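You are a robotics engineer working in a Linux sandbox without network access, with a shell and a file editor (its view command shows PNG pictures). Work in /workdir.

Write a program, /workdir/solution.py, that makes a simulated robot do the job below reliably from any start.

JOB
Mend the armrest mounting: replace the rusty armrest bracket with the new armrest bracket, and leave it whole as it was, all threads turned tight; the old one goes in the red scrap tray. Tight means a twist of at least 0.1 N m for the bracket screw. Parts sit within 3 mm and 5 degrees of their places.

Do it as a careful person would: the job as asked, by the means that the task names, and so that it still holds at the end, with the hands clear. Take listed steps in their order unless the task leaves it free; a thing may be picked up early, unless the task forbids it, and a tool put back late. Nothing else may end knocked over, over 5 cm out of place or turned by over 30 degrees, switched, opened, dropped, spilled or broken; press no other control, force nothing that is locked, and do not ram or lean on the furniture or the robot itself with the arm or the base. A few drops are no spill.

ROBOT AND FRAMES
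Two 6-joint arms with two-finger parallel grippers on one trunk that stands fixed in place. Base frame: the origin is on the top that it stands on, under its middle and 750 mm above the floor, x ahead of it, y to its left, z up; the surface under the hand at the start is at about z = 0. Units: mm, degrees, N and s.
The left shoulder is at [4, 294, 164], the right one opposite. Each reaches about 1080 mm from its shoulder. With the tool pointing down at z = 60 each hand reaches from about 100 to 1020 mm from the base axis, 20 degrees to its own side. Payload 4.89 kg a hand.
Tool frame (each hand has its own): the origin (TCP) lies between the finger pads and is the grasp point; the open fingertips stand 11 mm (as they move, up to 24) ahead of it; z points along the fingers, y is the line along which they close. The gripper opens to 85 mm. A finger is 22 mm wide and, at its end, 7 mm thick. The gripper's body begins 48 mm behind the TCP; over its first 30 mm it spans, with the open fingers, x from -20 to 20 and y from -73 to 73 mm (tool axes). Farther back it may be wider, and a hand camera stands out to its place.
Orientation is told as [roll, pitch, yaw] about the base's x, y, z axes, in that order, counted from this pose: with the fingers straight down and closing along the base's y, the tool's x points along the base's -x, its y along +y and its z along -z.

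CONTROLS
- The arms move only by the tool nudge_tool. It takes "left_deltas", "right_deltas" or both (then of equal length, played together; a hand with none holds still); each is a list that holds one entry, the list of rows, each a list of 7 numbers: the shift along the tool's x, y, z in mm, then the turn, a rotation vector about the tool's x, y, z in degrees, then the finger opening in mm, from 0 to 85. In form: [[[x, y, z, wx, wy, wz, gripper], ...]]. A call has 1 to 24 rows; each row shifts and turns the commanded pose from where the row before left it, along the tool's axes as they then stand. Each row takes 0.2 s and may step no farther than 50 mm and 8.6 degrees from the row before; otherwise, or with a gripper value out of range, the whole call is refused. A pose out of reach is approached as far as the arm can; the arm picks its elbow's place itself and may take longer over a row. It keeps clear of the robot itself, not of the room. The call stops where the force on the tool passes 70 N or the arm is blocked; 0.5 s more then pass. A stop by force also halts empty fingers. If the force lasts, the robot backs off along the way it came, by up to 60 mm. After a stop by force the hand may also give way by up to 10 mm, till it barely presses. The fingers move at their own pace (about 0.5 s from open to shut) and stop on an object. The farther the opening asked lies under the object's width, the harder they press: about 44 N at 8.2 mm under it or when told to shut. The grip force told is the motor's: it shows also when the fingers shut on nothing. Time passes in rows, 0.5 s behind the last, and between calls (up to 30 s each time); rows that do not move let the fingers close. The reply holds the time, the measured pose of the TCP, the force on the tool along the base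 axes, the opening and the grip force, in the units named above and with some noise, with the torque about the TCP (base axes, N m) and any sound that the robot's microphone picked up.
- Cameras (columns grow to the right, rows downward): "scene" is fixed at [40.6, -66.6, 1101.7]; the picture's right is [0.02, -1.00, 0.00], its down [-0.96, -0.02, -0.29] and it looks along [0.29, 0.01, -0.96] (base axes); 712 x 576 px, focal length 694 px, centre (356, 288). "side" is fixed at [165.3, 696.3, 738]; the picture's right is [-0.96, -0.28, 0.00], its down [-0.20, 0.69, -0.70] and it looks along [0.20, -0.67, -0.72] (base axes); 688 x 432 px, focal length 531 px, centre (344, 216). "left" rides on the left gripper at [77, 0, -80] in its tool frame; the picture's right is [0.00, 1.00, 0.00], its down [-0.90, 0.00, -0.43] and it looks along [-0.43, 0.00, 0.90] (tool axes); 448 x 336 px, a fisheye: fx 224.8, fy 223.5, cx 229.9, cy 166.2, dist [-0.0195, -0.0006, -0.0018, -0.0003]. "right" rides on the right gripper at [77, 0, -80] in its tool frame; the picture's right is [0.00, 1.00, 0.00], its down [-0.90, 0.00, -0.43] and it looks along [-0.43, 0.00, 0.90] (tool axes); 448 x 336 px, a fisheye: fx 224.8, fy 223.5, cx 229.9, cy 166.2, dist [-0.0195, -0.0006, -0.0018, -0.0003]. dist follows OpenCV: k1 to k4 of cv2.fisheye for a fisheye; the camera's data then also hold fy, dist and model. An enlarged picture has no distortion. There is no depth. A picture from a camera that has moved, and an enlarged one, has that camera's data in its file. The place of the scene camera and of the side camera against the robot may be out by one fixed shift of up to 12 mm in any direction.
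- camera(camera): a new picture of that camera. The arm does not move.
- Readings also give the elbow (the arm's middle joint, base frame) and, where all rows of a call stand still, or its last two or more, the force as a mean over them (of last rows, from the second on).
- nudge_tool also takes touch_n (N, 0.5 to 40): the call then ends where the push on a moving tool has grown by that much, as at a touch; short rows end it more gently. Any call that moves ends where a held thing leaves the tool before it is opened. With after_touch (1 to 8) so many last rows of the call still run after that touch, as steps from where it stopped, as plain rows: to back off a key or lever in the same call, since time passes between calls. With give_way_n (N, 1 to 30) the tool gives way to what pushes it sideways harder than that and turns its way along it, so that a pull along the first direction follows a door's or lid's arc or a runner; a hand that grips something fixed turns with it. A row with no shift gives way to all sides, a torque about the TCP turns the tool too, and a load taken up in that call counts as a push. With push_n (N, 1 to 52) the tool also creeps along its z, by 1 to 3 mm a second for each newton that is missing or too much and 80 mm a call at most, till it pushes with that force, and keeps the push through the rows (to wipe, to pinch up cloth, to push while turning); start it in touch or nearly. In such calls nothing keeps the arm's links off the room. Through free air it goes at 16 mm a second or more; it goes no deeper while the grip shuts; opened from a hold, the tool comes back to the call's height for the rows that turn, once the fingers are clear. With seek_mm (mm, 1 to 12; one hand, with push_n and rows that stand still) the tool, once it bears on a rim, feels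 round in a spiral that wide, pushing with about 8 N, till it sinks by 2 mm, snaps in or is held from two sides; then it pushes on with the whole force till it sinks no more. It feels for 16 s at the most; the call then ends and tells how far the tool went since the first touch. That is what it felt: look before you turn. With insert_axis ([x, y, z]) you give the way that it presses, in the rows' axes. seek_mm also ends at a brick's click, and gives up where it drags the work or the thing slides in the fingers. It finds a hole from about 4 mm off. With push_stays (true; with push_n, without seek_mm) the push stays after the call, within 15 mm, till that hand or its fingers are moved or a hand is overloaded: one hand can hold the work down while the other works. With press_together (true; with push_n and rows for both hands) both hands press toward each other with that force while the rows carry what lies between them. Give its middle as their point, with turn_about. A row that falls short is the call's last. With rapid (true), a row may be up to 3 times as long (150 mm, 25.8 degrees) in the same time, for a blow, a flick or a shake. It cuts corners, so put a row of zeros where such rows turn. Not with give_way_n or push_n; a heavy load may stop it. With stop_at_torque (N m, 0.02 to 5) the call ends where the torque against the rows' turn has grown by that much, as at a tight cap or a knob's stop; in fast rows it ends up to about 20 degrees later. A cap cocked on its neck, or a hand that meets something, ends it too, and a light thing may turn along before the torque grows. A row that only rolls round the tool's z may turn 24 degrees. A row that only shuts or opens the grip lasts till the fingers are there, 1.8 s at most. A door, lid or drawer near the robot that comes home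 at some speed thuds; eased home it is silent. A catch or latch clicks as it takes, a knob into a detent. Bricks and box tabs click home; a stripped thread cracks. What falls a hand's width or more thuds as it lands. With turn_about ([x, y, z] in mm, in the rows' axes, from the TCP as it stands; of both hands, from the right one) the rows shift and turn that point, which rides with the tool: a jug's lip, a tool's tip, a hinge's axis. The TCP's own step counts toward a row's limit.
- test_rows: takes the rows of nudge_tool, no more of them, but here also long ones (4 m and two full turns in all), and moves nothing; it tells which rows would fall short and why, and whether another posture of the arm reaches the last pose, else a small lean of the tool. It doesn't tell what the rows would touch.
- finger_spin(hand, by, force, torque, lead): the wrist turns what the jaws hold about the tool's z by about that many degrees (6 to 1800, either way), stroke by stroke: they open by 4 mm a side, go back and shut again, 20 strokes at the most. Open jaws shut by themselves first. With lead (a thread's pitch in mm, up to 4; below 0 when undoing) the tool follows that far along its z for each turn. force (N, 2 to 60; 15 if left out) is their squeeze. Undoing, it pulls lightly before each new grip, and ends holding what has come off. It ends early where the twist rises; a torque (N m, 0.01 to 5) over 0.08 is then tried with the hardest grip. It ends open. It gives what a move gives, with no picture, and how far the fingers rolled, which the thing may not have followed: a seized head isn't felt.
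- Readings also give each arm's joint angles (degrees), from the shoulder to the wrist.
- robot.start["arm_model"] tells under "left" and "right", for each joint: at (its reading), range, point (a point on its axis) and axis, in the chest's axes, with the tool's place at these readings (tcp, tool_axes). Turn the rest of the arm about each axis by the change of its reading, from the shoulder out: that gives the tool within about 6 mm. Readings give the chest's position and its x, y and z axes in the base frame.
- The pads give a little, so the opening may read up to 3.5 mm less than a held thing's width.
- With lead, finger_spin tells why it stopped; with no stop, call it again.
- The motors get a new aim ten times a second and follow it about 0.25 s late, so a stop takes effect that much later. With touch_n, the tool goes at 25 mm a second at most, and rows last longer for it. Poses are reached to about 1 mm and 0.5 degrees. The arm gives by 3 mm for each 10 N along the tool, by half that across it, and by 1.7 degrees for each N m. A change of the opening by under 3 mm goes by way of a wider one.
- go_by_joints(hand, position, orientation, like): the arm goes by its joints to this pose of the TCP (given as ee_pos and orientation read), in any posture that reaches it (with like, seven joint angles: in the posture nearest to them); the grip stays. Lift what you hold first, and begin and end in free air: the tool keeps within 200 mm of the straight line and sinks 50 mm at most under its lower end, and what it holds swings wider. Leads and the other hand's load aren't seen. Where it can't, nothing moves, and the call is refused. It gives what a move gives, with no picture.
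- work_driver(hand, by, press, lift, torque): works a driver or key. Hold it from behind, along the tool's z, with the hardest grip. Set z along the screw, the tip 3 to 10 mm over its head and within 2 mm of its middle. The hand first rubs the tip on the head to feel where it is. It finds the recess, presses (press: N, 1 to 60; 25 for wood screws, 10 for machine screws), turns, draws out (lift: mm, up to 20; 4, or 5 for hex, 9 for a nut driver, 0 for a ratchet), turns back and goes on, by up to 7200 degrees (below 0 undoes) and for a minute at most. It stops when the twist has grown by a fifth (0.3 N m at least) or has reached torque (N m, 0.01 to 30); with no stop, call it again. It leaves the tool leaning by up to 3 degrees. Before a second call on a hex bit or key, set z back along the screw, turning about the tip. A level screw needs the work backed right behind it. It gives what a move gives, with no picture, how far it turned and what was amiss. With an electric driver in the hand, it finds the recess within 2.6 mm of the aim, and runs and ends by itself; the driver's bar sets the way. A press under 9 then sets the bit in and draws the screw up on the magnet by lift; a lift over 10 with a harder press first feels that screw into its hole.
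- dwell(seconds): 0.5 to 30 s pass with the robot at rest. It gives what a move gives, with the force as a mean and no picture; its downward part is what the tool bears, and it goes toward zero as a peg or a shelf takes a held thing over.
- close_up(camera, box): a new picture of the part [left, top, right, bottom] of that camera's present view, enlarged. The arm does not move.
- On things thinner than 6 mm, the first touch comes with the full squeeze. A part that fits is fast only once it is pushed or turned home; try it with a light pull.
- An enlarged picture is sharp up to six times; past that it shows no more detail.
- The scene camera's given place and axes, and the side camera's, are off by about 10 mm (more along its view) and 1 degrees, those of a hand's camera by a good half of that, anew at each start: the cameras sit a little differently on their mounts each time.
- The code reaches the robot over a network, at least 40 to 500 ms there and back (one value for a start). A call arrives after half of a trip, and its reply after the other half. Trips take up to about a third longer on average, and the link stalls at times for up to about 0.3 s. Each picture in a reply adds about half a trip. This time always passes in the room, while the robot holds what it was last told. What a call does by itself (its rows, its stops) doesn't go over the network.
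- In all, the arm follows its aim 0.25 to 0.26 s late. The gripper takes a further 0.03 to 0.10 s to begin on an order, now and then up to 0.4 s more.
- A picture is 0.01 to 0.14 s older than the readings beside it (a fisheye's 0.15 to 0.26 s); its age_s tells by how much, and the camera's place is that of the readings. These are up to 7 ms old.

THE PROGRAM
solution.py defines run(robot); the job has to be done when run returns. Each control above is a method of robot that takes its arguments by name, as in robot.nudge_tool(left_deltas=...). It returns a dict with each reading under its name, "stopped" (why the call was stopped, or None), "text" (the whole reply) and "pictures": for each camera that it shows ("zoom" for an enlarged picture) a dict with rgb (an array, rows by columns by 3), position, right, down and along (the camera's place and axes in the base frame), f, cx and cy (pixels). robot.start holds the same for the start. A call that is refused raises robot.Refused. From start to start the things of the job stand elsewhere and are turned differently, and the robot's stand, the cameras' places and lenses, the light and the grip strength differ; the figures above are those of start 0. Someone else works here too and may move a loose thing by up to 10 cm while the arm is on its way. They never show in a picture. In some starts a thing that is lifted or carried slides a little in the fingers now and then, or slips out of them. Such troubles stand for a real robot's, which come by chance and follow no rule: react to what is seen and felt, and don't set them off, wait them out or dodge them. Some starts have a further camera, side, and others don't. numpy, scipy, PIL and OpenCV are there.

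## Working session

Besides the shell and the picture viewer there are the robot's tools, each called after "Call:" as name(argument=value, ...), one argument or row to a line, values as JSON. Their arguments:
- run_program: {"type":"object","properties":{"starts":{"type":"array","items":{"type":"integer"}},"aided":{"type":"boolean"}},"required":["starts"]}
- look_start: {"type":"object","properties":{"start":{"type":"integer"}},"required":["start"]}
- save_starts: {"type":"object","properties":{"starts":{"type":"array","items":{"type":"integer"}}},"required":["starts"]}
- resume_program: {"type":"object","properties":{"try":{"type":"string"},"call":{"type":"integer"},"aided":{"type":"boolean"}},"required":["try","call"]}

Start 0 reads:
t: 0.0
left_ee_pos: [465.2, 93.5, 357.3]
left_orientation: [0.0, 0.0, 0.0]
left_wrist_force: [-0.8, -1.0, 0.7]
left_ft_torque: [-0.02, 0.01, 0.02]
left_finger_gap: 85.3
left_gripper_force: 0.2
left_joint angles: [24.0, 1.5, 0.0, 86.9, 88.4, 90.0, 24.0]
left_elbow: [65.1, 409.4, 590.1]
right_ee_pos: [564.0, -344.9, 288.9]
right_orientation: [0.0, 0.0, 0.0]
right_wrist_force: [0.5, 0.0, -0.5]
right_ft_torque: [0.0, 0.01, 0.02]
right_finger_gap: 85.2
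right_gripper_force: 0.1
right_joint angles: [-6.8, 0.5, 0.0, 98.0, 98.5, 90.0, -6.8]
right_elbow: [66.5, -412.2, 589.8]
chest position: [-0.1, -0.1, 164.2]
chest axes: [[1.0, 0.0004, 0.0], [-0.0004, 1.0, 0.0], [0.0, 0.0, 1.0]]
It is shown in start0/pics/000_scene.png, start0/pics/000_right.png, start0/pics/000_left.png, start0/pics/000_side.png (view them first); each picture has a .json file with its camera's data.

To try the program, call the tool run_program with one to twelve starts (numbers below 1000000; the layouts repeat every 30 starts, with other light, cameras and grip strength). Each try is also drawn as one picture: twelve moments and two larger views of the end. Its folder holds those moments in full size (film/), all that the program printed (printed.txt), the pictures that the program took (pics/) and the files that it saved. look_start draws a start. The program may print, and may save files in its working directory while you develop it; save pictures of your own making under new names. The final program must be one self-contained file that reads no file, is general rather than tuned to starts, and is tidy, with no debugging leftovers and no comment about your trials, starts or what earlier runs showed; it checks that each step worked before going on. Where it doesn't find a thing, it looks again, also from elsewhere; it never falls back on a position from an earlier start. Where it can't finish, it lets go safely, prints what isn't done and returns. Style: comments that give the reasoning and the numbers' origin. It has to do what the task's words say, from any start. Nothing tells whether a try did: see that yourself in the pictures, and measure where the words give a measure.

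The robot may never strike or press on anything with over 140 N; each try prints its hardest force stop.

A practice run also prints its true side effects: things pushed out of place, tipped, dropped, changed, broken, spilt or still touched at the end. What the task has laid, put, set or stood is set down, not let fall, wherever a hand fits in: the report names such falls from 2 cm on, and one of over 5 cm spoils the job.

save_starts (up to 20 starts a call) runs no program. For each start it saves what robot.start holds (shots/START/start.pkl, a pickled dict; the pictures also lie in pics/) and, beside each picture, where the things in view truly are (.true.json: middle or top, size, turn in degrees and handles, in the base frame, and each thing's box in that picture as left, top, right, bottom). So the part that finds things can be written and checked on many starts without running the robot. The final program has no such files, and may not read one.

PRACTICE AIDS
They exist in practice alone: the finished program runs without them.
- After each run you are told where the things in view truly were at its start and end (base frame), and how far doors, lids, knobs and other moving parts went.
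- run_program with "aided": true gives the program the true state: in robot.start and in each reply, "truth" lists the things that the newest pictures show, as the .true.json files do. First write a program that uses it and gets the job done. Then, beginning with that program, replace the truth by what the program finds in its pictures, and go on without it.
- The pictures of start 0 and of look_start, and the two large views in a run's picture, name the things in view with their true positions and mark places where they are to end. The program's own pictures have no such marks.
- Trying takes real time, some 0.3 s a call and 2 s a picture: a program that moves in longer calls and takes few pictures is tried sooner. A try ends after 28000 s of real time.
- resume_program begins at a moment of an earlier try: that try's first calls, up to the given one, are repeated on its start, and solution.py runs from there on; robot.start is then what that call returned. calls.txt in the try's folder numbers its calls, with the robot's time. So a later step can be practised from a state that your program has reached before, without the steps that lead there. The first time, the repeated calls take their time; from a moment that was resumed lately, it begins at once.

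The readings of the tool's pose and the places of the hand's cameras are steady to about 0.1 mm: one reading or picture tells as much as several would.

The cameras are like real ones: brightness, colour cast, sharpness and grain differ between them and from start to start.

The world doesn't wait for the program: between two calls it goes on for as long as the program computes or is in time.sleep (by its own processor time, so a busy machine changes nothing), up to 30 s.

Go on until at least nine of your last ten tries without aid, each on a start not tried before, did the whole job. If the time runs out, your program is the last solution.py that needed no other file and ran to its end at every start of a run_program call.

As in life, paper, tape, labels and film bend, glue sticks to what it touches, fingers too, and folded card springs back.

```bash
cd /workdir; ls -laR . | head -50; cat start0/pics/*.json
```

```text
.:
total 16
drwxr-xr-x  4 agent agent 4096 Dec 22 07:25 .
drwxr-xr-x 22 root  root  4096 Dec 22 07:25 ..
drwxr-xr-x  2 agent agent 4096 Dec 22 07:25 pics
drwxr-xr-x  3 agent agent 4096 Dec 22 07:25 start0

./pics:
total 8
drwxr-xr-x 2 agent agent 4096 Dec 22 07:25 .
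drwxr-xr-x 4 agent agent 4096 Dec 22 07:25 ..

./start0:
total 12
drwxr-xr-x 3 agent agent 4096 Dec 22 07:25 .
drwxr-xr-x 4 agent agent 4096 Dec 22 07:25 ..
drwxr-xr-x 2 agent agent 4096 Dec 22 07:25 pics

./start0/pics:
total 1408
drwxr-xr-x 2 agent agent   4096 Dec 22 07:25 .
drwxr-xr-x 3 agent agent   4096 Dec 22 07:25 ..
-rw-r--r-- 1 agent agent    267 Jan  1  1970 000_left.json
-rw-r--r-- 1 agent agent 214341 Jan  1  1970 000_left.png
-rw-r--r-- 1 agent agent    273 Jan  1  1970 000_right.json
-rw-r--r-- 1 agent agent 190057 Jan  1  1970 000_right.png
-rw-r--r-- 1 agent agent    195 Jan  1  1970 000_scene.json
-rw-r--r-- 1 agent agent 553229 Jan  1  1970 000_scene.png
-rw-r--r-- 1 agent agent    195 Jan  1  1970 000_side.json
-rw-r--r-- 1 agent agent 448755 Jan  1  1970 000_side.png
{"position": [389.3, 93.6, 437.5], "right": [-0.0, 1.0, -0.0025], "down": [0.9024, 0.001, 0.4308], "along": [0.4308, -0.0022, -0.9024], "f": 224.8, "cx": 229.9, "cy": 166.2, "fy": 223.5, "dist": [-0.0195, -0.0006, -0.0018, -0.0003], "model": "fisheye", "age_s": 0.24}{"position": [487.5, -345.2, 368.7], "right": [0.0004, 1.0, -0.0026], "down": [0.9024, 0.0007, 0.4308], "along": [0.4308, -0.0025, -0.9024], "f": 224.8, "cx": 229.9, "cy": 166.2, "fy": 223.5, "dist": [-0.0195, -0.0006, -0.0018, -0.0003], "model": "fisheye", "age_s": 0.165}{"position": [40.6, -66.6, 1101.7], "right": [0.0232, -0.9997, 0.0], "down": [-0.9571, -0.0222, -0.2889], "along": [0.2888, 0.0067, -0.9574], "f": 693.5, "cx": 356.0, "cy": 288.0, "age_s": 0.047}{"position": [165.3, 696.3, 738.0], "right": [-0.9596, -0.2813, 0.0], "down": [-0.202, 0.6892, -0.6958], "along": [0.1957, -0.6677, -0.7182], "f": 531.0, "cx": 344.0, "cy": 216.0, "age_s": 0.024}
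```

View /workdir/start0/pics/000_scene.png

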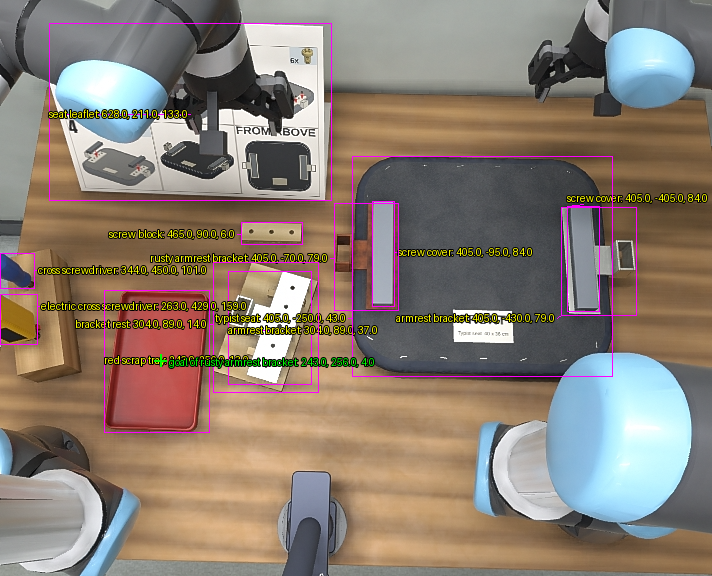

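View /workdir/start0/pics/000_side.png

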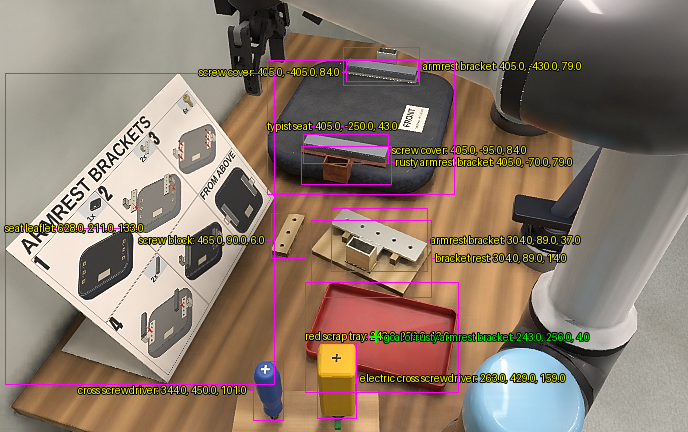

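View /workdir/start0/pics/000_left.png

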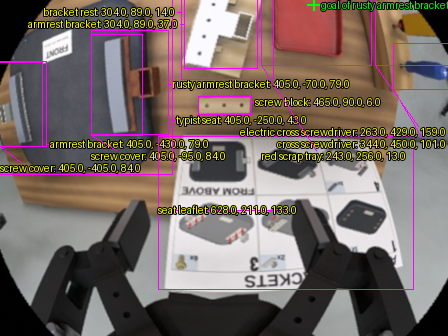

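View /workdir/start0/pics/000_right.png

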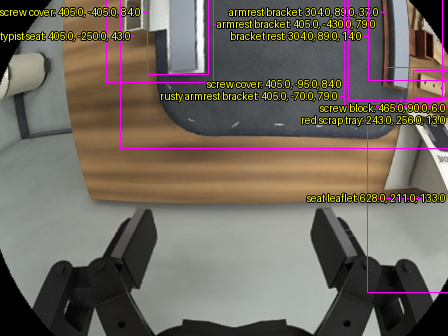

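Call:
save_starts(
  starts=[0,1,2,3,4,5,6,7,8,9,10,11,12,13,14,15,16,17,18,19],
)

```text
shots/0: start.pkl, pics/000_scene.true.json, pics/000_right.true.json, pics/000_left.true.json, pics/000_side.true.json
shots/1: start.pkl, pics/000_scene.true.json, pics/000_right.true.json, pics/000_left.true.json, pics/000_side.true.json
shots/2: start.pkl, pics/000_scene.true.json, pics/000_right.true.json, pics/000_left.true.json, pics/000_side.true.json
shots/3: start.pkl, pics/000_scene.true.json, pics/000_right.true.json, pics/000_left.true.json, pics/000_side.true.json
shots/4: start.pkl, pics/000_scene.true.json, pics/000_right.true.json, pics/000_left.true.json, pics/000_side.true.json
shots/5: start.pkl, pics/000_scene.true.json, pics/000_right.true.json, pics/000_left.true.json, pics/000_side.true.json
shots/6: start.pkl, pics/000_scene.true.json, pics/000_right.true.json, pics/000_left.true.json, pics/000_side.true.json
shots/7: start.pkl, pics/000_scene.true.json, pics/000_right.true.json, pics/000_left.true.json, pics/000_side.true.json
shots/8: start.pkl, pics/000_scene.true.json, pics/000_right.true.json, pics/000_left.true.json, pics/000_side.true.json
shots/9: start.pkl, pics/000_scene.true.json, pics/000_right.true.json, pics/000_left.true.json, pics/000_side.true.json
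shots/10: start.pkl, pics/000_scene.true.json, pics/000_right.true.json, pics/000_left.true.json, pics/000_side.true.json
shots/11: start.pkl, pics/000_scene.true.json, pics/000_right.true.json, pics/000_left.true.json, pics/000_side.true.json
shots/12: start.pkl, pics/000_scene.true.json, pics/000_right.true.json, pics/000_left.true.json, pics/000_side.true.json
shots/13: start.pkl, pics/000_scene.true.json, pics/000_right.true.json, pics/000_left.true.json, pics/000_side.true.json
shots/14: start.pkl, pics/000_scene.true.json, pics/000_right.true.json, pics/000_left.true.json, pics/000_side.true.json
shots/15: start.pkl, pics/000_scene.true.json, pics/000_right.true.json, pics/000_left.true.json, pics/000_side.true.json
shots/16: start.pkl, pics/000_scene.true.json, pics/000_right.true.json, pics/000_left.true.json, pics/000_side.true.json
shots/17: start.pkl, pics/000_scene.true.json, pics/000_right.true.json, pics/000_left.true.json, pics/000_side.true.json
shots/18: start.pkl, pics/000_scene.true.json, pics/000_right.true.json, pics/000_left.true.json, pics/000_side.true.json
shots/19: start.pkl, pics/000_scene.true.json, pics/000_right.true.json, pics/000_left.true.json, pics/000_side.true.json
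```

```bash
cd /workdir; ls shots shots/0 shots/0/pics; cat shots/0/pics/*scene*.true.json; nproc; free -g; python3 -c "import cv2,scipy,numpy;print(cv2.__version__,scipy.__version__,numpy.__version__)"; pip list 2>/dev/null
```

```text
shots:
0
1
10
11
12
13
14
15
16
17
18
19
2
3
4
5
6
7
8
9

shots/0:
pics
start.pkl

shots/0/pics:
000_left.json
000_left.png
000_left.true.json
000_right.json
000_right.png
000_right.true.json
000_scene.json
000_scene.png
000_scene.true.json
000_side.json
000_side.png
000_side.true.json
{"time_s": 0.0, "things": [{"name": "armrest bracket", "centre": [304.0, 89.0, 37.0], "size": [98.0, 176.0, 42.0], "yaw": -105.0, "tilt": 0, "foot_top_z": [16.0, 58.0], "box": [228, 271, 311, 384]}, {"name": "armrest bracket", "centre": [405.0, -430.0, 79.0], "size": [98.0, 176.0, 42.0], "yaw": 90.0, "tilt": 0, "foot_top_z": [58.0, 100.0], "box": [561, 207, 636, 315]}, {"name": "screw cover", "centre": [405.0, -95.0, 84.0], "size": [32.0, 168.0, 17.0], "yaw": -90.0, "tilt": 0, "foot_top_z": [75.0, 92.0], "box": [372, 201, 394, 306]}, {"name": "screw cover", "centre": [405.0, -405.0, 84.0], "size": [32.0, 168.0, 17.0], "yaw": -90.0, "tilt": 0, "foot_top_z": [75.0, 92.0], "box": [567, 206, 599, 311]}, {"name": "rusty armrest bracket", "centre": [405.0, -70.0, 79.0], "size": [98.0, 176.0, 42.0], "yaw": -90.0, "tilt": 0, "foot_top_z": [58.0, 100.0], "box": [334, 203, 398, 310]}, {"name": "scrap", "top": [243.0, 256.0, 4.0], "size": [134.0, 214.0], "yaw": -90.0}, {"name": "typist seat", "centre": [405.0, -250.0, 43.0], "size": [400.0, 360.0, 86.0], "yaw": -90.0, "tilt": 0, "foot_top_z": [0.0, 86.0], "box": [352, 156, 612, 376]}, {"name": "seat leaflet", "centre": [628.0, 211.0, 133.0], "size": [420.0, 193.0, 265.0], "yaw": -91.0, "tilt": 0, "foot_top_z": [0.0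, 265.0], "box": [49, 23, 331, 200]}, {"name": "screw block", "centre": [465.0, 90.0, 6.0], "size": [100.0, 32.0, 12.0], "yaw": -90.0, "tilt": 0, "foot_top_z": [0.0, 12.0], "box": [241, 222, 302, 244]}, {"name": "bracket rest", "centre": [304.0, 89.0, 14.0], "size": [115.0, 190.0, 28.0], "yaw": -105.0, "tilt": 0, "foot_top_z": [0.0, 28.0], "box": [213, 262, 318, 392]}, {"name": "electric cross screwdriver", "centre": [263.0, 429.0, 159.0], "size": [42.0, 42.0, 134.0], "yaw": 15.0, "tilt": 0, "foot_top_z": [92.0, 226.0], "box": [0, 294, 37, 344]}, {"name": "cross screwdriver", "centre": [344.0, 450.0, 101.0], "size": [32.0, 28.0, 190.0], "yaw": 15.0, "tilt": 1, "foot_top_z": [6.0, 196.0], "box": [0, 253, 34, 288]}, {"name": "red scrap tray", "centre": [243.0, 256.0, 13.0], "size": [140.0, 220.0, 25.0], "yaw": -90.0, "tilt": 0, "foot_top_z": [0.0, 25.0], "box": [104, 290, 209, 432]}]}2
               total        used        free      shared  buff/cache   available
Mem:               3           0           3           0           0           3
Swap:              0           0           0
4.12.0 1.16.1 2.3.5
```

Call:
save_starts(
  starts=[20,21,22,23,24,25,26,27,28,29],
)

```text
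shots/20: start.pkl, pics/000_scene.true.json, pics/000_right.true.json, pics/000_left.true.json, pics/000_side.true.json
shots/21: start.pkl, pics/000_scene.true.json, pics/000_right.true.json, pics/000_left.true.json, pics/000_side.true.json
shots/22: start.pkl, pics/000_scene.true.json, pics/000_right.true.json, pics/000_left.true.json, pics/000_side.true.json
shots/23: start.pkl, pics/000_scene.true.json, pics/000_right.true.json, pics/000_left.true.json, pics/000_side.true.json
shots/24: start.pkl, pics/000_scene.true.json, pics/000_right.true.json, pics/000_left.true.json, pics/000_side.true.json
shots/25: start.pkl, pics/000_scene.true.json, pics/000_right.true.json, pics/000_left.true.json, pics/000_side.true.json
shots/26: start.pkl, pics/000_scene.true.json, pics/000_right.true.json, pics/000_left.true.json, pics/000_side.true.json
shots/27: start.pkl, pics/000_scene.true.json, pics/000_right.true.json, pics/000_left.true.json, pics/000_side.true.json
shots/28: start.pkl, pics/000_scene.true.json, pics/000_right.true.json, pics/000_left.true.json, pics/000_side.true.json
shots/29: start.pkl, pics/000_scene.true.json, pics/000_right.true.json, pics/000_left.true.json, pics/000_side.true.json
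```

```bash
cd /workdir; mkdir -p v; cat > mont.py <<'E'
import sys, cv2, numpy as np
def mont(files, out, cols=3, scale=1.0, labels=None):
    ims=[cv2.imread(f) if isinstance(f,str) else f for f in files]
    ims=[cv2.resize(i,None,fx=scale,fy=scale,interpolation=cv2.INTER_AREA if scale<1 else cv2.INTER_CUBIC) for i in ims]
    h=max(i.shape[0] for i in ims); w=max(i.shape[1] for i in ims)
    rows=(len(ims)+cols-1)//cols
    M=np.zeros((rows*h,cols*w,3),np.uint8)
    for k,i in enumerate(ims):
        r,c=divmod(k,cols); M[r*h:r*h+i.shape[0],c*w:c*w+i.shape[1]]=i
        l=labels[k] if labels else (files[k][-30:] if isinstance(files[k],str) else str(k))
        cv2.putText(M,str(l),(c*w+3,r*h+14),0,0.45,(0,255,255),1)
    cv2.imwrite(out,M)
if __name__=="__main__":
    mont(sys.argv[4:],sys.argv[1],int(sys.argv[2]),float(sys.argv[3]))
E
python3 mont.py v/a.png 3 0.8 shots/{0,1,2,3,4,5,6,7,8}/pics/000_scene.png
python3 mont.py v/b.png 3 0.8 shots/{9,10,11,12,13,14,15,16,17}/pics/000_scene.png
python3 - <<'E'
import pickle
s=pickle.load(open('shots/0/start.pkl','rb'))
for k,v in s.items():
    if k!='pictures': print(k,':',v)
for k,v in s['pictures'].items(): print(k,{a:b for a,b in v.items() if a!='rgb'})
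E
```

```text
stopped : None
text : t: 0.0
left_ee_pos: [465.2, 93.5, 357.3]
left_orientation: [0.0, 0.0, 0.0]
left_wrist_force: [-0.8, -1.0, 0.7]
left_ft_torque: [-0.02, 0.01, 0.02]
left_finger_gap: 85.3
left_gripper_force: 0.2
left_joint angles: [24.0, 1.5, 0.0, 86.9, 88.4, 90.0, 24.0]
left_elbow: [65.1, 409.4, 590.1]
right_ee_pos: [564.0, -344.9, 288.9]
right_orientation: [0.0, 0.0, 0.0]
right_wrist_force: [0.5, 0.0, -0.5]
right_ft_torque: [0.0, 0.01, 0.02]
right_finger_gap: 85.2
right_gripper_force: 0.1
right_joint angles: [-6.8, 0.5, 0.0, 98.0, 98.5, 90.0, -6.8]
right_elbow: [66.5, -412.2, 589.8]
chest position: [-0.1, -0.1, 164.2]
chest axes: [[1.0, 0.0004, 0.0], [-0.0004, 1.0, 0.0], [0.0, 0.0, 1.0]]
t : 0.0
left_ee_pos : [465.2, 93.5, 357.3]
left_orientation : [0.0, 0.0, 0.0]
left_wrist_force : [-0.8, -1.0, 0.7]
left_ft_torque : [-0.02, 0.01, 0.02]
left_finger_gap : 85.3
left_gripper_force : 0.2
left_joint angles : [24.0, 1.5, 0.0, 86.9, 88.4, 90.0, 24.0]
left_elbow : [65.1, 409.4, 590.1]
right_ee_pos : [564.0, -344.9, 288.9]
right_orientation : [0.0, 0.0, 0.0]
right_wrist_force : [0.5, 0.0, -0.5]
right_ft_torque : [0.0, 0.01, 0.02]
right_finger_gap : 85.2
right_gripper_force : 0.1
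right_joint angles : [-6.8, 0.5, 0.0, 98.0, 98.5, 90.0, -6.8]
right_elbow : [66.5, -412.2, 589.8]
chest position : [-0.1, -0.1, 164.2]
chest axes : [[1.0, 0.0004, 0.0], [-0.0004, 1.0, 0.0], [0.0, 0.0, 1.0]]
arm_model : {'left': {'at': [23.95, 1.53, 0.0, 86.91, 88.44, 89.99, 23.97], 'range': [[-170.0, 170.0], [-95.0, 112.0], [0.0, 0.0], [2.0, 164.0], [-66.0, 273.0], [-170.0, 170.0], [-175.0, 175.0]], 'point': [[60.0, 420.0, 0.0], [4.0, 293.9, 0.0], [4.0, 293.9, 0.0], [67.5, 409.0, 424.9], [425.7, 249.9, 435.5], [374.1, 133.8, 435.5], [465.5, 93.2, 335.5]], 'axis': [[0.0, 0.0, -1.0], [0.406, 0.9139, 0.0], [0.0, 0.0, 0.0], [0.406, 0.9139, 0.0], [-0.406, -0.9139, 0.0], [0.9139, -0.406, 0.0], [0.0001, 0.0001, 1.0]], 'slides': [False, False, False, False, False, False, False], 'tcp': [465.5, 93.2, 193.5], 'tool_axes': [[-1.0, -0.0004, 0.0001], [-0.0004, 1.0, -0.0001], [-0.0001, -0.0001, -1.0]]}, 'right': {'at': [-6.79, 0.5, 0.0, 98.03, 98.54, 90.0, -6.81], 'range': [[-170.0, 170.0], [-95.0, 112.0], [0.0, 0.0], [2.0, 164.0], [-66.0, 273.0], [-170.0, 170.0], [-175.0, 175.0]], 'point': [[60.0, -420.0, 0.0], [76.3, -283.0, 0.0], [76.3, -283.0, 0.0], [64.5, -413.5, 425.0], [449.5, -459.3, 366.8], [464.5, -333.2, 366.8], [563.8, -345.0, 266.8]], 'axis': [[0.0, 0.0, 1.0], [0.1182, 0.993, 0.0], [0.0, 0.0, 0.0], [0.1182, 0.993, 0.0], [-0.1182, -0.993, 0.0], [-0.993, 0.1182, 0.0], [0.0, -0.0001, -1.0]], 'slides': [False, False, False, False, False, False, False], 'tcp': [563.8, -345.0, 124.8], 'tool_axes': [[-1.0, -0.0003, 0.0], [-0.0003, 1.0, -0.0001], [0.0, -0.0001, -1.0]]}}
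scene {'position': array([  40.6,  -66.6, 1101.7]), 'right': array([ 0.0232, -0.9997,  0.    ]), 'down': array([-0.9571, -0.0222, -0.2889]), 'along': array([ 0.2888,  0.0067, -0.9574]), 'f': 693.5, 'cx': 356.0, 'cy': 288.0, 'age_s': 0.047}
right {'position': array([ 487.5, -345.2,  368.7]), 'right': array([ 4.0e-04,  1.0e+00, -2.6e-03]), 'down': array([9.024e-01, 7.000e-04, 4.308e-01]), 'along': array([ 0.4308, -0.0025, -0.9024]), 'f': 224.8, 'cx': 229.9, 'cy': 166.2, 'fy': 223.5, 'dist': array([-0.0195, -0.0006, -0.0018, -0.0003]), 'model': 'fisheye', 'age_s': 0.165}
left {'position': array([389.3,  93.6, 437.5]), 'right': array([-0.    ,  1.    , -0.0025]), 'down': array([0.9024, 0.001 , 0.4308]), 'along': array([ 0.4308, -0.0022, -0.9024]), 'f': 224.8, 'cx': 229.9, 'cy': 166.2, 'fy': 223.5, 'dist': array([-0.0195, -0.0006, -0.0018, -0.0003]), 'model': 'fisheye', 'age_s': 0.24}
side {'position': array([165.3, 696.3, 738. ]), 'right': array([-0.9596, -0.2813,  0.    ]), 'down': array([-0.202 ,  0.6892, -0.6958]), 'along': array([ 0.1957, -0.6677, -0.7182]), 'f': 531.0, 'cx': 344.0, 'cy': 216.0, 'age_s': 0.024}
```

View /workdir/v/a.png

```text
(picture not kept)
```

View /workdir/v/b.png

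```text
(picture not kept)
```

```bash
cd /workdir; python3 - <<'E'
import json,glob,pickle
import numpy as np
for s in range(30):
    T={}
    for f in glob.glob(f'shots/{s}/pics/*.true.json'):
        for t in json.load(open(f))['things']:
            c=t.get('centre',t.get('top'))
            T[(t['name'],tuple(c))]=t
    st=pickle.load(open(f'shots/{s}/start.pkl','rb'))
    o=[]
    for n in ['rusty armrest bracket','typist seat','screw block','bracket rest','red scrap tray','electric cross screwdriver','cross screwdriver','seat leaflet']:
        for (k,c),t in T.items():
            if k==n: o.append(f"{n[:5]} {c[0]:.0f},{c[1]:.0f},{c[2]:.0f}/{t['yaw']:.0f}")
    print(s,' | '.join(o))
for s in range(30):
    st=pickle.load(open(f'shots/{s}/start.pkl','rb'))
    p=st['pictures']
    print(s,st['left_ee_pos'],st['left_orientation'],st['right_ee_pos'],st['right_orientation'],list(p),p['scene']['position'],p['scene']['f'],p['scene']['rgb'].shape,p['left']['f'], st['chest position'])
E
```

```text
0 rusty 405,-70,79/-90 | typis 405,-250,43/-90 | screw 465,90,6/-90 | brack 304,89,14/-105 | red s 243,256,13/-90 | elect 263,429,159/15 | cross 344,450,101/15 | seat  628,211,133/-91
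1 rusty 405,30,79/-90 | typis 405,-150,43/-90 | screw 465,190,6/-90 | brack 264,203,14/-116 | red s 333,404,13/-90 | elect 339,538,159/-1 | cross 423,536,101/-1 | seat  601,339,133/-92
2 rusty 405,30,79/-90 | typis 405,-150,43/-90 | screw 465,190,6/-90 | red s 353,395,13/-92 | elect 278,539,159/-7 | cross 361,528,101/-7 | seat  622,325,133/-91
3 rusty 355,-70,79/-90 | typis 355,-250,43/-90 | screw 415,90,6/-90 | brack 239,84,14/-63 | cross 364,447,101/1 | seat  563,253,133/-85
4 rusty 405,30,79/-90 | typis 405,-150,43/-90 | screw 465,190,6/-90 | red s 349,358,13/-85 | elect 340,546,159/-11 | cross 422,529,101/-11 | seat  606,354,133/-89
5 rusty 405,-70,79/-90 | typis 405,-250,43/-90 | screw 465,90,6/-90 | red s 359,264,13/-77 | seat  620,207,133/-88
6 rusty 405,-20,79/-90 | typis 405,-200,43/-90 | screw 465,140,6/-90 | red s 329,334,13/-96 | cross 322,487,101/-1 | seat  619,329,133/-91
7 rusty 405,30,79/-90 | typis 405,-150,43/-90 | screw 465,190,6/-90 | red s 345,410,13/-90 | elect 343,551,159/3 | cross 427,553,101/3 | seat  602,339,133/-89
8 rusty 355,-20,79/-90 | typis 355,-200,43/-90 | screw 415,140,6/-90 | seat  561,327,133/-93
9 rusty 405,30,79/-90 | typis 405,-150,43/-90 | screw 465,190,6/-90 | red s 359,397,13/-93 | elect 350,525,159/0 | cross 434,525,101/0 | seat  614,368,133/-90
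10 rusty 405,-70,79/-90 | typis 405,-250,43/-90 | screw 465,90,6/-90 | brack 251,97,14/-97 | elect 317,445,159/-15 | cross 398,422,101/-15 | seat  625,218,133/-91
11 rusty 405,-70,79/-90 | typis 405,-250,43/-90 | screw 465,90,6/-90 | brack 236,76,14/-110 | cross 408,457,101/-2 | seat  612,281,133/-90
12 rusty 405,30,79/-90 | typis 405,-150,43/-90 | screw 465,190,6/-90 | brack 246,204,14/-74 | red s 327,393,13/-90 | seat  595,306,133/-90
13 rusty 355,-70,79/-90 | typis 355,-250,43/-90 | screw 415,90,6/-90 | red s 273,246,13/-93 | elect 262,362,159/9 | cross 343,356,101/-6 | seat  563,230,133/-95
14 rusty 355,-20,79/-90 | typis 355,-200,43/-90 | screw 415,140,6/-90 | red s 282,284,13/-92 | cross 290,491,101/14 | seat  564,270,133/-87
15 rusty 305,30,79/-90 | typis 305,-150,43/-90 | screw 365,190,6/-90 | red s 294,383,13/-88 | cross 343,562,101/1 | seat  530,314,133/-90
16 rusty 355,30,79/-90 | typis 355,-150,43/-90 | screw 415,190,6/-90 | elect 297,543,159/8 | cross 380,555,101/8 | seat  572,324,133/-90
17 rusty 405,-70,79/-90 | typis 405,-250,43/-90 | screw 465,90,6/-90 | brack 293,101,14/-79 | red s 354,284,13/-89 | cross 442,419,101/3 | seat  622,274,133/-89
18 rusty 405,-70,79/-90 | typis 405,-250,43/-90 | screw 465,90,6/-90 | brack 306,97,14/-93 | red s 264,271,13/-82 | elect 275,417,159/-4 | cross 358,409,101/-4 | seat  617,285,133/-92
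19 rusty 355,-70,79/-90 | typis 355,-250,43/-90 | screw 415,90,6/-90 | brack 243,101,14/-96 | red s 287,278,13/-91 | cross 361,446,101/-8 | seat  555,241,133/-88
20 rusty 405,-20,79/-90 | typis 405,-200,43/-90 | screw 465,140,6/-90 | brack 294,146,14/-86 | seat  606,242,133/-90
21 rusty 405,30,79/-90 | typis 405,-150,43/-90 | screw 465,190,6/-90 | brack 243,194,14/-129 | red s 339,405,13/-85 | elect 323,557,159/-1 | cross 407,555,101/-1 | seat  609,345,133/-90
22 rusty 405,30,79/-90 | typis 405,-150,43/-90 | screw 465,190,6/-90 | brack 336,167,14/-91 | red s 362,369,13/-95 | cross 353,515,101/-3 | seat  617,379,133/-93
23 rusty 355,-20,79/-90 | typis 355,-200,43/-90 | screw 415,140,6/-90 | brack 278,120,14/-80 | red s 312,333,13/-77 | elect 278,482,159/5 | cross 362,488,101/5 | seat  557,298,133/-89
24 rusty 405,30,79/-90 | typis 405,-150,43/-90 | screw 465,190,6/-90 | red s 323,373,13/-77 | elect 263,538,159/-6 | cross 346,528,101/-6 | seat  611,349,133/-85
25 rusty 355,-20,79/-90 | typis 355,-200,43/-90 | screw 415,140,6/-90 | seat  570,313,133/-90
26 rusty 405,30,79/-90 | typis 405,-150,43/-90 | screw 465,190,6/-90 | elect 320,528,159/5 | cross 403,535,101/5 | seat  611,350,133/-87
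27 rusty 355,30,79/-90 | typis 355,-150,43/-90 | screw 415,190,6/-90 | brack 233,224,14/-91 | red s 256,392,13/-91 | cross 261,546,101/2 | seat  573,389,133/-91
28 rusty 405,-70,79/-90 | typis 405,-250,43/-90 | screw 465,90,6/-90 | brack 317,83,14/-81 | red s 311,278,13/-112 | elect 265,439,159/3 | cross 349,442,101/3 | seat  617,206,133/-88
29 rusty 405,-20,79/-90 | typis 405,-200,43/-90 | screw 465,140,6/-90 | brack 298,165,14/-104 | elect 331,484,159/8 | seat  609,315,133/-90
0 [465.2, 93.5, 357.3] [0.0, 0.0, 0.0] [564.0, -344.9, 288.9] [0.0, 0.0, 0.0] ['scene', 'right', 'left', 'side'] [  40.6  -66.6 1101.7] 693.5 (576, 712, 3) 224.8 [-0.1, -0.1, 164.2]
1 [506.3, 241.9, 332.1] [0.0, 0.0, 0.0] [581.3, -193.0, 350.1] [0.0, 0.0, 0.0] ['scene', 'right', 'left', 'side'] [ 149.8   51.4 1112.7] 638.8 (576, 712, 3) 224.8 [-0.1, 0.0, 164.1]
2 [592.3, 350.0, 374.5] [0.0, 0.0, 0.0] [536.0, -165.9, 331.0] [0.0, 0.0, 0.0] ['scene', 'right', 'left', 'side'] [ 212.    55.8 1131.6] 445.5 (576, 712, 3) 224.8 [-0.1, 0.3, 164.0]
3 [467.2, 83.8, 359.6] [0.0, 0.0, 0.0] [568.3, -428.1, 298.8] [0.0, 0.0, 0.0] ['scene', 'right', 'left', 'side'] [ -33.2  128.5 1037.8] 610.8 (576, 712, 3) 224.8 [0.1, 0.3, 164.0]
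4 [622.4, 360.9, 295.7] [0.0, 0.0, 0.0] [541.9, -145.8, 361.0] [0.0, 0.0, 0.0] ['scene', 'right', 'left', 'side'] [ 231.3  -47.5 1095.5] 566.9 (576, 712, 3) 224.8 [-0.1, -0.1, 164.0]
5 [552.5, 96.2, 334.9] [0.0, 0.0, 0.0] [636.6, -463.8, 307.3] [0.0, 0.0, 0.0] ['scene', 'right', 'left', 'side'] [ 219.6 -149.1 1137.9] 601.5 (576, 712, 3) 224.8 [-0.0, -0.2, 164.2]
6 [642.6, 239.1, 298.8] [0.0, 0.0, 0.0] [496.3, -261.8, 359.4] [0.0, 0.0, 0.0] ['scene', 'right', 'left', 'side'] [  57.7   11.5 1107.2] 625.7 (576, 712, 3) 224.8 [-0.0, 0.0, 163.9]
7 [649.9, 392.6, 300.8] [0.0, 0.0, 0.0] [604.4, -254.7, 284.2] [0.0, 0.0, 0.0] ['scene', 'right', 'left', 'side'] [  30.7   -3.5 1051.7] 598.1 (576, 712, 3) 224.8 [-0.1, 0.1, 164.1]
8 [545.7, 130.5, 322.5] [0.0, 0.0, 0.1] [513.7, -352.3, 353.8] [0.0, 0.0, 0.0] ['scene', 'right', 'left', 'side'] [ 247.3  151.1 1138.6] 443.9 (576, 712, 3) 224.8 [0.1, -0.0, 163.9]
9 [520.3, 209.8, 363.2] [0.0, 0.0, 0.0] [620.8, -175.3, 268.8] [0.0, 0.0, 0.0] ['scene', 'right', 'left', 'side'] [   3.2   69.4 1099.6] 629.7 (576, 712, 3) 224.8 [-0.1, -0.0, 163.9]
10 [547.2, 124.4, 332.2] [0.0, 0.0, 0.1] [592.1, -370.4, 320.5] [-0.2, -0.1, 0.1] ['scene', 'right', 'left', 'side'] [   8.   168.7 1051. ] 580.1 (576, 712, 3) 224.8 [-0.0, 0.2, 163.9]
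11 [556.3, 71.4, 289.9] [0.0, 0.0, 0.0] [628.8, -484.4, 299.7] [0.0, 0.0, 0.0] ['scene', 'right', 'left', 'side'] [  38.1   80.6 1143.7] 583.6 (576, 712, 3) 224.8 [-0.0, -0.1, 163.8]
12 [525.0, 198.0, 355.8] [0.0, 0.0, 0.0] [534.5, -169.7, 343.5] [0.0, 0.0, 0.0] ['scene', 'right', 'left', 'side'] [ -83.9  -68.3 1040.6] 701.6 (576, 712, 3) 224.8 [0.0, -0.0, 163.8]
13 [555.4, 79.0, 300.5] [0.0, 0.0, 0.0] [513.0, -282.0, 300.3] [0.0, 0.0, 0.0] ['scene', 'right', 'left', 'side'] [ -84.2  -47.4 1076.4] 684.4 (576, 712, 3) 224.8 [-0.0, 0.1, 163.9]
14 [526.6, 193.6, 357.6] [0.0, 0.0, 0.0] [513.4, -282.0, 272.0] [0.0, 0.0, 0.0] ['scene', 'right', 'left', 'side'] [   3.7   45.7 1094.3] 592.6 (576, 712, 3) 224.8 [-0.1, 0.0, 164.0]
15 [551.9, 219.4, 321.3] [0.0, 0.0, 0.0] [511.9, -229.2, 357.5] [0.0, 0.0, 0.0] ['scene', 'right', 'left', 'side'] [ -99.3  -22.9 1034.8] 692.2 (576, 712, 3) 224.8 [-0.0, -0.0, 164.0]
16 [494.6, 265.1, 375.4] [0.0, 0.0, 0.0] [512.3, -228.6, 361.5] [0.0, 0.0, 0.0] ['scene', 'right', 'left', 'side'] [ -27.9  116.7 1111.1] 581.2 (576, 712, 3) 224.8 [-0.1, 0.2, 164.1]
17 [642.7, 76.3, 270.9] [0.0, 0.0, 0.0] [588.7, -388.4, 347.7] [-0.1, 0.0, 0.1] ['scene', 'right', 'left', 'side'] [  53.   -36.  1078.7] 625.5 (576, 712, 3) 224.8 [-0.0, 0.0, 163.9]
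18 [541.4, 147.3, 279.9] [0.0, 0.0, 0.0] [599.4, -409.9, 315.9] [0.0, 0.0, 0.0] ['scene', 'right', 'left', 'side'] [ -45.4   75.8 1073.9] 697.6 (576, 712, 3) 224.8 [-0.2, -0.0, 163.9]
19 [550.1, 110.0, 296.4] [0.0, 0.0, 0.1] [564.4, -383.5, 343.4] [-0.1, 0.0, 0.1] ['scene', 'right', 'left', 'side'] [ -45.8   53.2 1042.2] 616.1 (576, 712, 3) 224.8 [0.1, 0.1, 164.1]
20 [543.6, 139.3, 349.5] [0.0, 0.0, 0.0] [653.5, -282.0, 272.1] [0.0, -0.1, 0.0] ['scene', 'right', 'left', 'side'] [ 174.3 -100.2 1091. ] 671.9 (576, 712, 3) 224.8 [0.2, 0.1, 164.0]
21 [512.4, 228.8, 326.8] [0.0, 0.0, 0.0] [529.9, -184.5, 348.4] [0.0, 0.0, 0.0] ['scene', 'right', 'left', 'side'] [  55.6  162.4 1117. ] 661.5 (576, 712, 3) 224.8 [-0.0, 0.1, 163.9]
22 [649.5, 231.4, 295.8] [0.0, 0.0, 0.0] [517.9, -215.6, 350.2] [0.0, 0.0, 0.0] ['scene', 'right', 'left', 'side'] [  41.3   56.  1065.2] 654.6 (576, 712, 3) 224.8 [0.1, 0.1, 163.9]
23 [518.2, 215.1, 307.2] [0.0, 0.0, 0.0] [496.0, -262.5, 372.1] [0.0, 0.0, 0.0] ['scene', 'right', 'left', 'side'] [ 158.5  155.9 1096.5] 549.0 (576, 712, 3) 224.8 [-0.1, -0.2, 163.9]
24 [568.9, 306.1, 307.1] [0.0, 0.0, 0.0] [541.4, -146.7, 355.3] [0.0, 0.0, 0.0] ['scene', 'right', 'left', 'side'] [  57.4   95.2 1115.3] 607.5 (576, 712, 3) 224.8 [-0.1, 0.1, 164.0]
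25 [545.2, 132.8, 355.2] [0.0, 0.0, 0.0] [494.4, -265.0, 322.4] [0.0, 0.0, 0.0] ['scene', 'right', 'left', 'side'] [ -65.3 -204.  1073.1] 687.7 (576, 712, 3) 224.8 [-0.3, -0.0, 164.0]
26 [615.8, 324.4, 325.4] [0.0, 0.0, 0.0] [635.9, -202.8, 280.0] [0.0, 0.0, 0.0] ['scene', 'right', 'left', 'side'] [  28.8  177.4 1082.3] 533.0 (576, 712, 3) 224.8 [0.0, 0.0, 163.8]
27 [482.9, 285.7, 371.5] [0.0, 0.0, 0.0] [530.7, -181.4, 331.7] [0.0, 0.0, 0.0] ['scene', 'right', 'left', 'side'] [ 334.6  293.  1121.6] 643.3 (576, 712, 3) 224.8 [-0.1, 0.1, 164.0]
28 [542.0, 145.7, 299.3] [0.0, 0.0, 0.1] [607.9, -510.2, 291.6] [0.0, 0.0, 0.0] ['scene', 'right', 'left', 'side'] [ 287.1   -5.1 1146.7] 497.2 (576, 712, 3) 224.8 [-0.0, -0.2, 164.0]
29 [460.4, 115.6, 374.8] [0.0, 0.0, 0.0] [655.4, -418.4, 310.7] [0.0, 0.0, 0.0] ['scene', 'right', 'left', 'side'] [ 136.2  -27.9 1136.9] 660.6 (576, 712, 3) 224.8 [0.2, 0.0, 164.0]
```

```bash
cd /workdir; cat > solution.py <<'E'
import numpy as np, cv2
def run(robot):
    def sv(n,r):
        p=r['pictures']['zoom']; cv2.imwrite(n+'.png',p['rgb'][...,::-1]); print(n,{k:v for k,v in p.items() if k!='rgb'},p['rgb'].shape)
    r=robot.nudge_tool(left_deltas=[[[0,0,-20,0,0,0,85]]*3])
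    print(r['text']); print(r.keys(), r['pictures'].keys())
    sv('z1',robot.close_up(camera='scene',box=[70,40,330,230]))
    sv('z2',robot.close_up(camera='scene',box=[300,170,440,310]))
    sv('z3',robot.close_up(camera='scene',box=[200,220,360,410]))
    r=robot.close_up(camera='side',box=[0,40,340,400]); sv('z4',r)
    print(r['text'])
    r=robot.close_up(camera='left',box=[60,0,300,160]); sv('z5',r)
    print(r.get('truth'))
E
```

```text
(no output)
```

Call:
run_program(
  starts=[7],
  aided=true,
)

```text
start 7: the program ran to its end; ended at 2 s after 6 calls; force stops 0; side effects: none; picture: runs/003_start7/film.png
truly, at the start (base frame, mm): armrest bracket middle [271.0, 208.0, 37.0], turned -105.0 degrees; armrest bracket middle [405.0, -330.0, 79.0], turned 90.0 degrees; screw cover middle [405.0, 5.0, 84.0], turned -90.0 degrees; screw cover middle [405.0, -305.0, 84.0], turned -90.0 degrees; rusty armrest bracket middle [405.0, 30.0, 79.0], turned -90.0 degrees; scrap top [345.0, 410.0, 4.0], turned -90.0 degrees; seat leaflet middle [602.0, 339.0, 133.0], turned -89.0 degrees; cross screwdriver middle [427.0, 553.0, 101.0], turned 3.0 degrees; typist seat middle [405.0, -150.0, 43.0], turned -90.0 degrees; electric cross screwdriver middle [343.0, 551.0, 159.0], turned 3.0 degrees; way bar (green end pushed in: it drives in; red: o middle [343.0, 555.0, 108.0], slid to -5.0 (shut -5.0, open 5.0); screw block middle [465.0, 190.0, 6.0], turned -90.0 degrees; tool block middle [386.0, 551.0, 35.0], turned 3.0 degrees; electric cross screwdriver shaft middle [343.0, 550.0, 55.0], turned to 0.0 degrees (shut 0.0, open 360.0); red scrap tray middle [345.0, 410.0, 13.0], turned -90.0 degrees
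truly, at the end (base frame, mm): armrest bracket middle [271.0, 208.0, 37.0], turned -105.0 degrees; armrest bracket middle [405.0, -330.0, 79.0], turned 90.0 degrees; screw cover middle [405.0, 5.0, 84.0], turned -90.0 degrees; screw cover middle [405.0, -305.0, 84.0], turned -90.0 degrees; rusty armrest bracket middle [405.0, 30.0, 79.0], turned -90.0 degrees; scrap top [345.0, 410.0, 4.0], turned -90.0 degrees; seat leaflet middle [602.0, 339.0, 133.0], turned -89.0 degrees; typist seat middle [405.0, -150.0, 43.0], turned -90.0 degrees; cross screwdriver middle [427.0, 553.0, 101.0], turned 3.0 degrees; electric cross screwdriver middle [343.0, 551.0, 159.0], turned 3.0 degrees; way bar (green end pushed in: it drives in; red: o middle [343.0, 555.0, 108.0], slid to -5.0 (shut -5.0, open 5.0); tool block middle [386.0, 551.0, 35.0], turned 3.0 degrees; screw block middle [465.0, 190.0, 6.0], turned -90.0 degrees
truly, parts that move: way bar (green end pushed in: it drives in; red: o slides from -5 (shut) to 5 (open) mm: -5 at the start, -5 to -5 on the way, -5 at the end; electric cross screwdriver shaft turns from 0 (shut) to 360 (open) degrees: 0 at the start, 0 to 0 on the way, 0 at the end
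-0.3832]), 'along': array([ 0.3743,  0.0822, -0.9237]), 'f': 1813.1, 'cx': 586.4, 'cy': 206.1, 'age_s': 0.014} (576, 712, 3)
z4 {'position': array([371.8, 665.9, 867.2]), 'right': array([-0.9729,  0.2311,  0.    ]), 'down': array([ 0.1875,  0.7893, -0.5847]), 'along': array([-0.1351, -0.5688, -0.8113]), 'f': 447.0, 'cx': 412.8, 'cy': 211.2, 'age_s': 0.015} (432, 688, 3)
1.20 times; it has an f, cx and cy of its own
z5 {'position': array([574. , 394. , 439.6]), 'right': array([-0.0013,  1.    , -0.0022]), 'down': array([0.9031, 0.0022, 0.4296]), 'along': array([ 0.4296, -0.0015, -0.9031]), 'f': 251.7, 'cx': 344.0, 'cy': 396.7, 'age_s': 0.242} (448, 448, 3)
[{'name': 'armrest bracket', 'centre': [271.0, 208.0, 37.0], 'size': [98.0, 176.0, 42.0], 'yaw': -105.0, 'tilt': 0, 'foot_top_z': [16.0, 58.0]}, {'name': 'armrest bracket', 'centre': [405.0, -330.0, 79.0], 'size': [98.0, 176.0, 42.0], 'yaw': 90.0, 'tilt': 0, 'foot_top_z': [58.0, 100.0]}, {'name': 'screw cover', 'centre': [405.0, 5.0, 84.0], 'size': [32.0, 168.0, 17.0], 'yaw': -90.0, 'tilt': 0, 'foot_top_z': [75.0, 92.0]}, {'name': 'screw cover', 'centre': [405.0, -305.0, 84.0], 'size': [32.0, 168.0, 17.0], 'yaw': -90.0, 'tilt': 0, 'foot_top_z': [75.0, 92.0]}, {'name': 'rusty armrest bracket', 'centre': [405.0, 30.0, 79.0], 'size': [98.0, 176.0, 42.0], 'yaw': -90.0, 'tilt': 0, 'foot_top_z': [58.0, 100.0]}, {'name': 'scrap', 'top': [345.0, 410.0, 4.0], 'size': [134.0, 214.0], 'yaw': -90.0}, {'name': 'seat leaflet', 'centre': [602.0, 339.0, 133.0], 'size': [420.0, 193.0, 265.0], 'yaw': -89.0, 'tilt': 0, 'foot_top_z': [0.0, 265.0]}, {'name': 'typist seat', 'centre': [405.0, -150.0, 43.0], 'size': [400.0, 360.0, 86.0], 'yaw': -90.0, 'tilt': 0, 'foot_top_z': [0.0, 86.0]}, {'name': 'cross screwdriver', 'centre': [427.0, 553.0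, 101.0], 'size': [32.0, 28.0, 190.0], 'yaw': 3.0, 'tilt': 1, 'foot_top_z': [6.0, 196.0]}, {'name': 'electric cross screwdriver', 'centre': [343.0, 551.0, 159.0], 'size': [42.0, 42.0, 134.0], 'yaw': 3.0, 'tilt': 0, 'foot_top_z': [92.0, 226.0]}, {'name': 'way bar (green end pushed in: it drives in; red: o', 'centre': [343.0, 555.0, 108.0], 'moves': 'slides', 'axis': [0.04, -1.0, 0.01], 'now': -5.0, 'shut_open': [-5.0, 5.0]}, {'name': 'tool block', 'centre': [386.0, 551.0, 35.0], 'size': [190.0, 70.0, 70.0], 'yaw': 3.0, 'tilt': 0, 'foot_top_z': [0.0, 70.0]}, {'name': 'screw block', 'centre': [465.0, 190.0, 6.0], 'size': [100.0, 32.0, 12.0], 'yaw': -90.0, 'tilt': 0, 'foot_top_z': [0.0, 12.0]}]
```

```bash
cd /workdir; ls -R runs/003_start7; cat runs/003_start7/printed.txt | head -50; cat runs/003_start7/calls.txt; cd runs/003_start7; python3 ../../mont.py ../../v/a.png 2 1.0 z1.png z2.png z3.png z4.png
```

```text
runs/003_start7:
calls.txt
film
film.png
pics
printed.txt
solution.py
z1.png
z2.png
z3.png
z4.png
z5.png

runs/003_start7/film:
00_0s.png
01_0s.png
02_0s.png
03_0s.png
04_0s.png
05_0s.png
06_2s.png
07_2s.png
08_2s.png
09_2s.png
10_2s.png
11_2s.png

runs/003_start7/pics:
000_left.json
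000_left.png
000_right.json
000_right.png
000_scene.json
000_scene.png
000_side.json
000_side.png
002_zoom.json
002_zoom.png
003_zoom.json
003_zoom.png
004_zoom.json
004_zoom.png
005_zoom.json
005_zoom.png
006_zoom.json
006_zoom.png
t: 1.2
left_ee_pos: [649.4, 393.2, 361.1]
left_orientation: [0.0, 0.0, 0.0]
left_wrist_force: [-0.3, -0.5, -0.8]
left_ft_torque: [0.0, 0.0, 0.01]
left_finger_gap: 85.2
left_gripper_force: 0.0
left_joint angles: [-10.5, 11.3, 0.0, 75.4, 86.8, 90.0, -10.5]
left_elbow: [141.7, 425.3, 580.6]
right_ee_pos: [604.4, -254.7, 284.1]
right_orientation: [0.0, 0.0, 0.0]
right_wrist_force: [0.3, -0.5, -0.2]
right_ft_torque: [0.02, 0.03, -0.01]
right_finger_gap: 85.4
right_gripper_force: 0.1
right_joint angles: [3.3, 8.8, 0.0, 89.6, 98.4, 90.0, 3.3]
right_elbow: [125.4, -407.3, 585.4]
left joints allow a turn about the tool's z of: [160.0, -180.0]
chest position: [-0.1, 0.1, 164.1]
chest axes: [[1.0, 0.0, 0.0], [0.0, 1.0, 0.0], [0.0, 0.0, 1.0]]
dict_keys(['stopped', 'text', 't', 'left_ee_pos', 'left_orientation', 'left_wrist_force', 'left_ft_torque', 'left_finger_gap', 'left_gripper_force', 'left_joint angles', 'left_elbow', 'right_ee_pos', 'right_orientation', 'right_wrist_force', 'right_ft_torque', 'right_finger_gap', 'right_gripper_force', 'right_joint angles', 'right_elbow', "left joints allow a turn about the tool's z of", 'chest position', 'chest axes', 'truth', 'pictures']) dict_keys([])
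z1 {'position': array([  30.7,   -3.5, 1051.7]), 'right': array([ 0.2144, -0.9767,  0.    ]), 'down': array([-0.9022, -0.1981, -0.3832]), 'along': array([ 0.3743,  0.0822, -0.9237]), 'f': 1637.8, 'cx': 783.2, 'cy': 707.0, 'age_s': 0.022} (576, 712, 3)
z2 {'position': array([  30.7,   -3.5, 1051.7]), 'right': array([ 0.2144, -0.9767,  0.    ]), 'down': array([-0.9022, -0.1981, -0.3832]), 'along': array([ 0.3743,  0.0822, -0.9237]), 'f': 2460.7, 'cx': 298.4, 'cy': 485.5, 'age_s': 0.035} (576, 712, 3)
z3 {'position': array([  30.7,   -3.5, 1051.7]), 'right': array([ 0.2144, -0.9767,  0.    ]), 'down': array([-0.9022, -0.1981, -0.3832]), 'along': array([ 0.3743,  0.0822, -0.9237]), 'f': 1813.1, 'cx': 586.4, 'cy': 206.1, 'age_s': 0.014} (576, 712, 3)
z4 {'position': array([371.8, 665.9, 867.2]), 'right': array([-0.9729,  0.2311,  0.    ]), 'down': array([ 0.1875,  0.7893, -0.5847]), 'along': array([-0.1351, -0.5688, -0.8113]), 'f': 447.0, 'cx': 412.8, 'cy': 211.2, 'age_s': 0.015} (432, 688, 3)
1.20 times; it has an f, cx and cy of its own
z5 {'position': array([574. , 394. , 439.6]), 'right': array([-0.0013,  1.    , -0.0022]), 'down': array([0.9031, 0.0022, 0.4296]), 'along': array([ 0.4296, -0.0015, -0.9031]), 'f': 251.7, 'cx': 344.0, 'cy': 396.7, 'age_s': 0.242} (448, 448, 3)
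[{'name': 'armrest bracket', 'centre': [271.0, 208.0, 37.0], 'size': [98.0, 176.0, 42.0], 'yaw': -105.0, 'tilt': 0, 'foot_top_z': [16.0, 58.0]}, {'name': 'armrest bracket', 'centre': [405.0, -330.0, 79.0], 'size': [98.0, 176.0, 42.0], 'yaw': 90.0, 'tilt': 0, 'foot_top_z': [58.0, 100.0]}, {'name': 'screw cover', 'centre': [405.0, 5.0, 84.0], 'size': [32.0, 168.0, 17.0], 'yaw': -90.0, 'tilt': 0, 'foot_top_z': [75.0, 92.0]}, {'name': 'screw cover', 'centre': [405.0, -305.0, 84.0], 'size': [32.0, 168.0, 17.0], 'yaw': -90.0, 'tilt': 0, 'foot_top_z': [75.0, 92.0]}, {'name': 'rusty armrest bracket', 'centre': [405.0, 30.0, 79.0], 'size': [98.0, 176.0, 42.0], 'yaw': -90.0, 'tilt': 0, 'foot_top_z': [58.0, 100.0]}, {'name': 'scrap', 'top': [345.0, 410.0, 4.0], 'size': [134.0, 214.0], 'yaw': -90.0}, {'name': 'seat leaflet', 'centre': [602.0, 339.0, 133.0], 'size': [420.0, 193.0, 265.0], 'yaw': -89.0, 'tilt': 0, 'foot_top_z': [0.0, 265.0]}, {'name': 'typist seat', 'centre': [405.0, -150.0, 43.0], 'size': [400.0, 360.0, 86.0], 'yaw': -90.0, 'tilt': 0, 'foot_top_z': [0.0, 86.0]}, {'name': 'cross screwdriver', 'centre': [427.0, 553.0, 101.0], 'size': [32.0, 28.0, 190.0], 'yaw': 3.0, 'tilt': 1, 'foot_top_z': [6.0, 196.0]}, {'name': 'electric cross screwdriver', 'centre': [343.0, 551.0, 159.0], 'size': [42.0, 42.0, 134.0], 'yaw': 3.0, 'tilt': 0, 'foot_top_z': [92.0, 226.0]}, {'name': 'way bar (green end pushed in: it drives in; red: o', 'centre': [343.0, 555.0, 108.0], 'moves': 'slides', 'axis': [0.04, -1.0, 0.01], 'now': -5.0, 'shut_open': [-5.0, 5.0]}, {'name': 'tool block', 'centre': [386.0, 551.0, 35.0], 'size': [190.0, 70.0, 70.0], 'yaw': 3.0, 'tilt': 0, 'foot_top_z': [0.0, 70.0]}, {'name': 'screw block', 'centre': [465.0, 190.0, 6.0], 'size': [100.0, 32.0, 12.0], 'yaw': -90.0, 'tilt':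 0, 'foot_top_z': [0.0, 12.0]}]
1 1.2 s nudge_tool
2 1.3 s close_up
3 1.5 s close_up
4 1.7 s close_up
5 1.9 s close_up
6 2.0 s close_up
```

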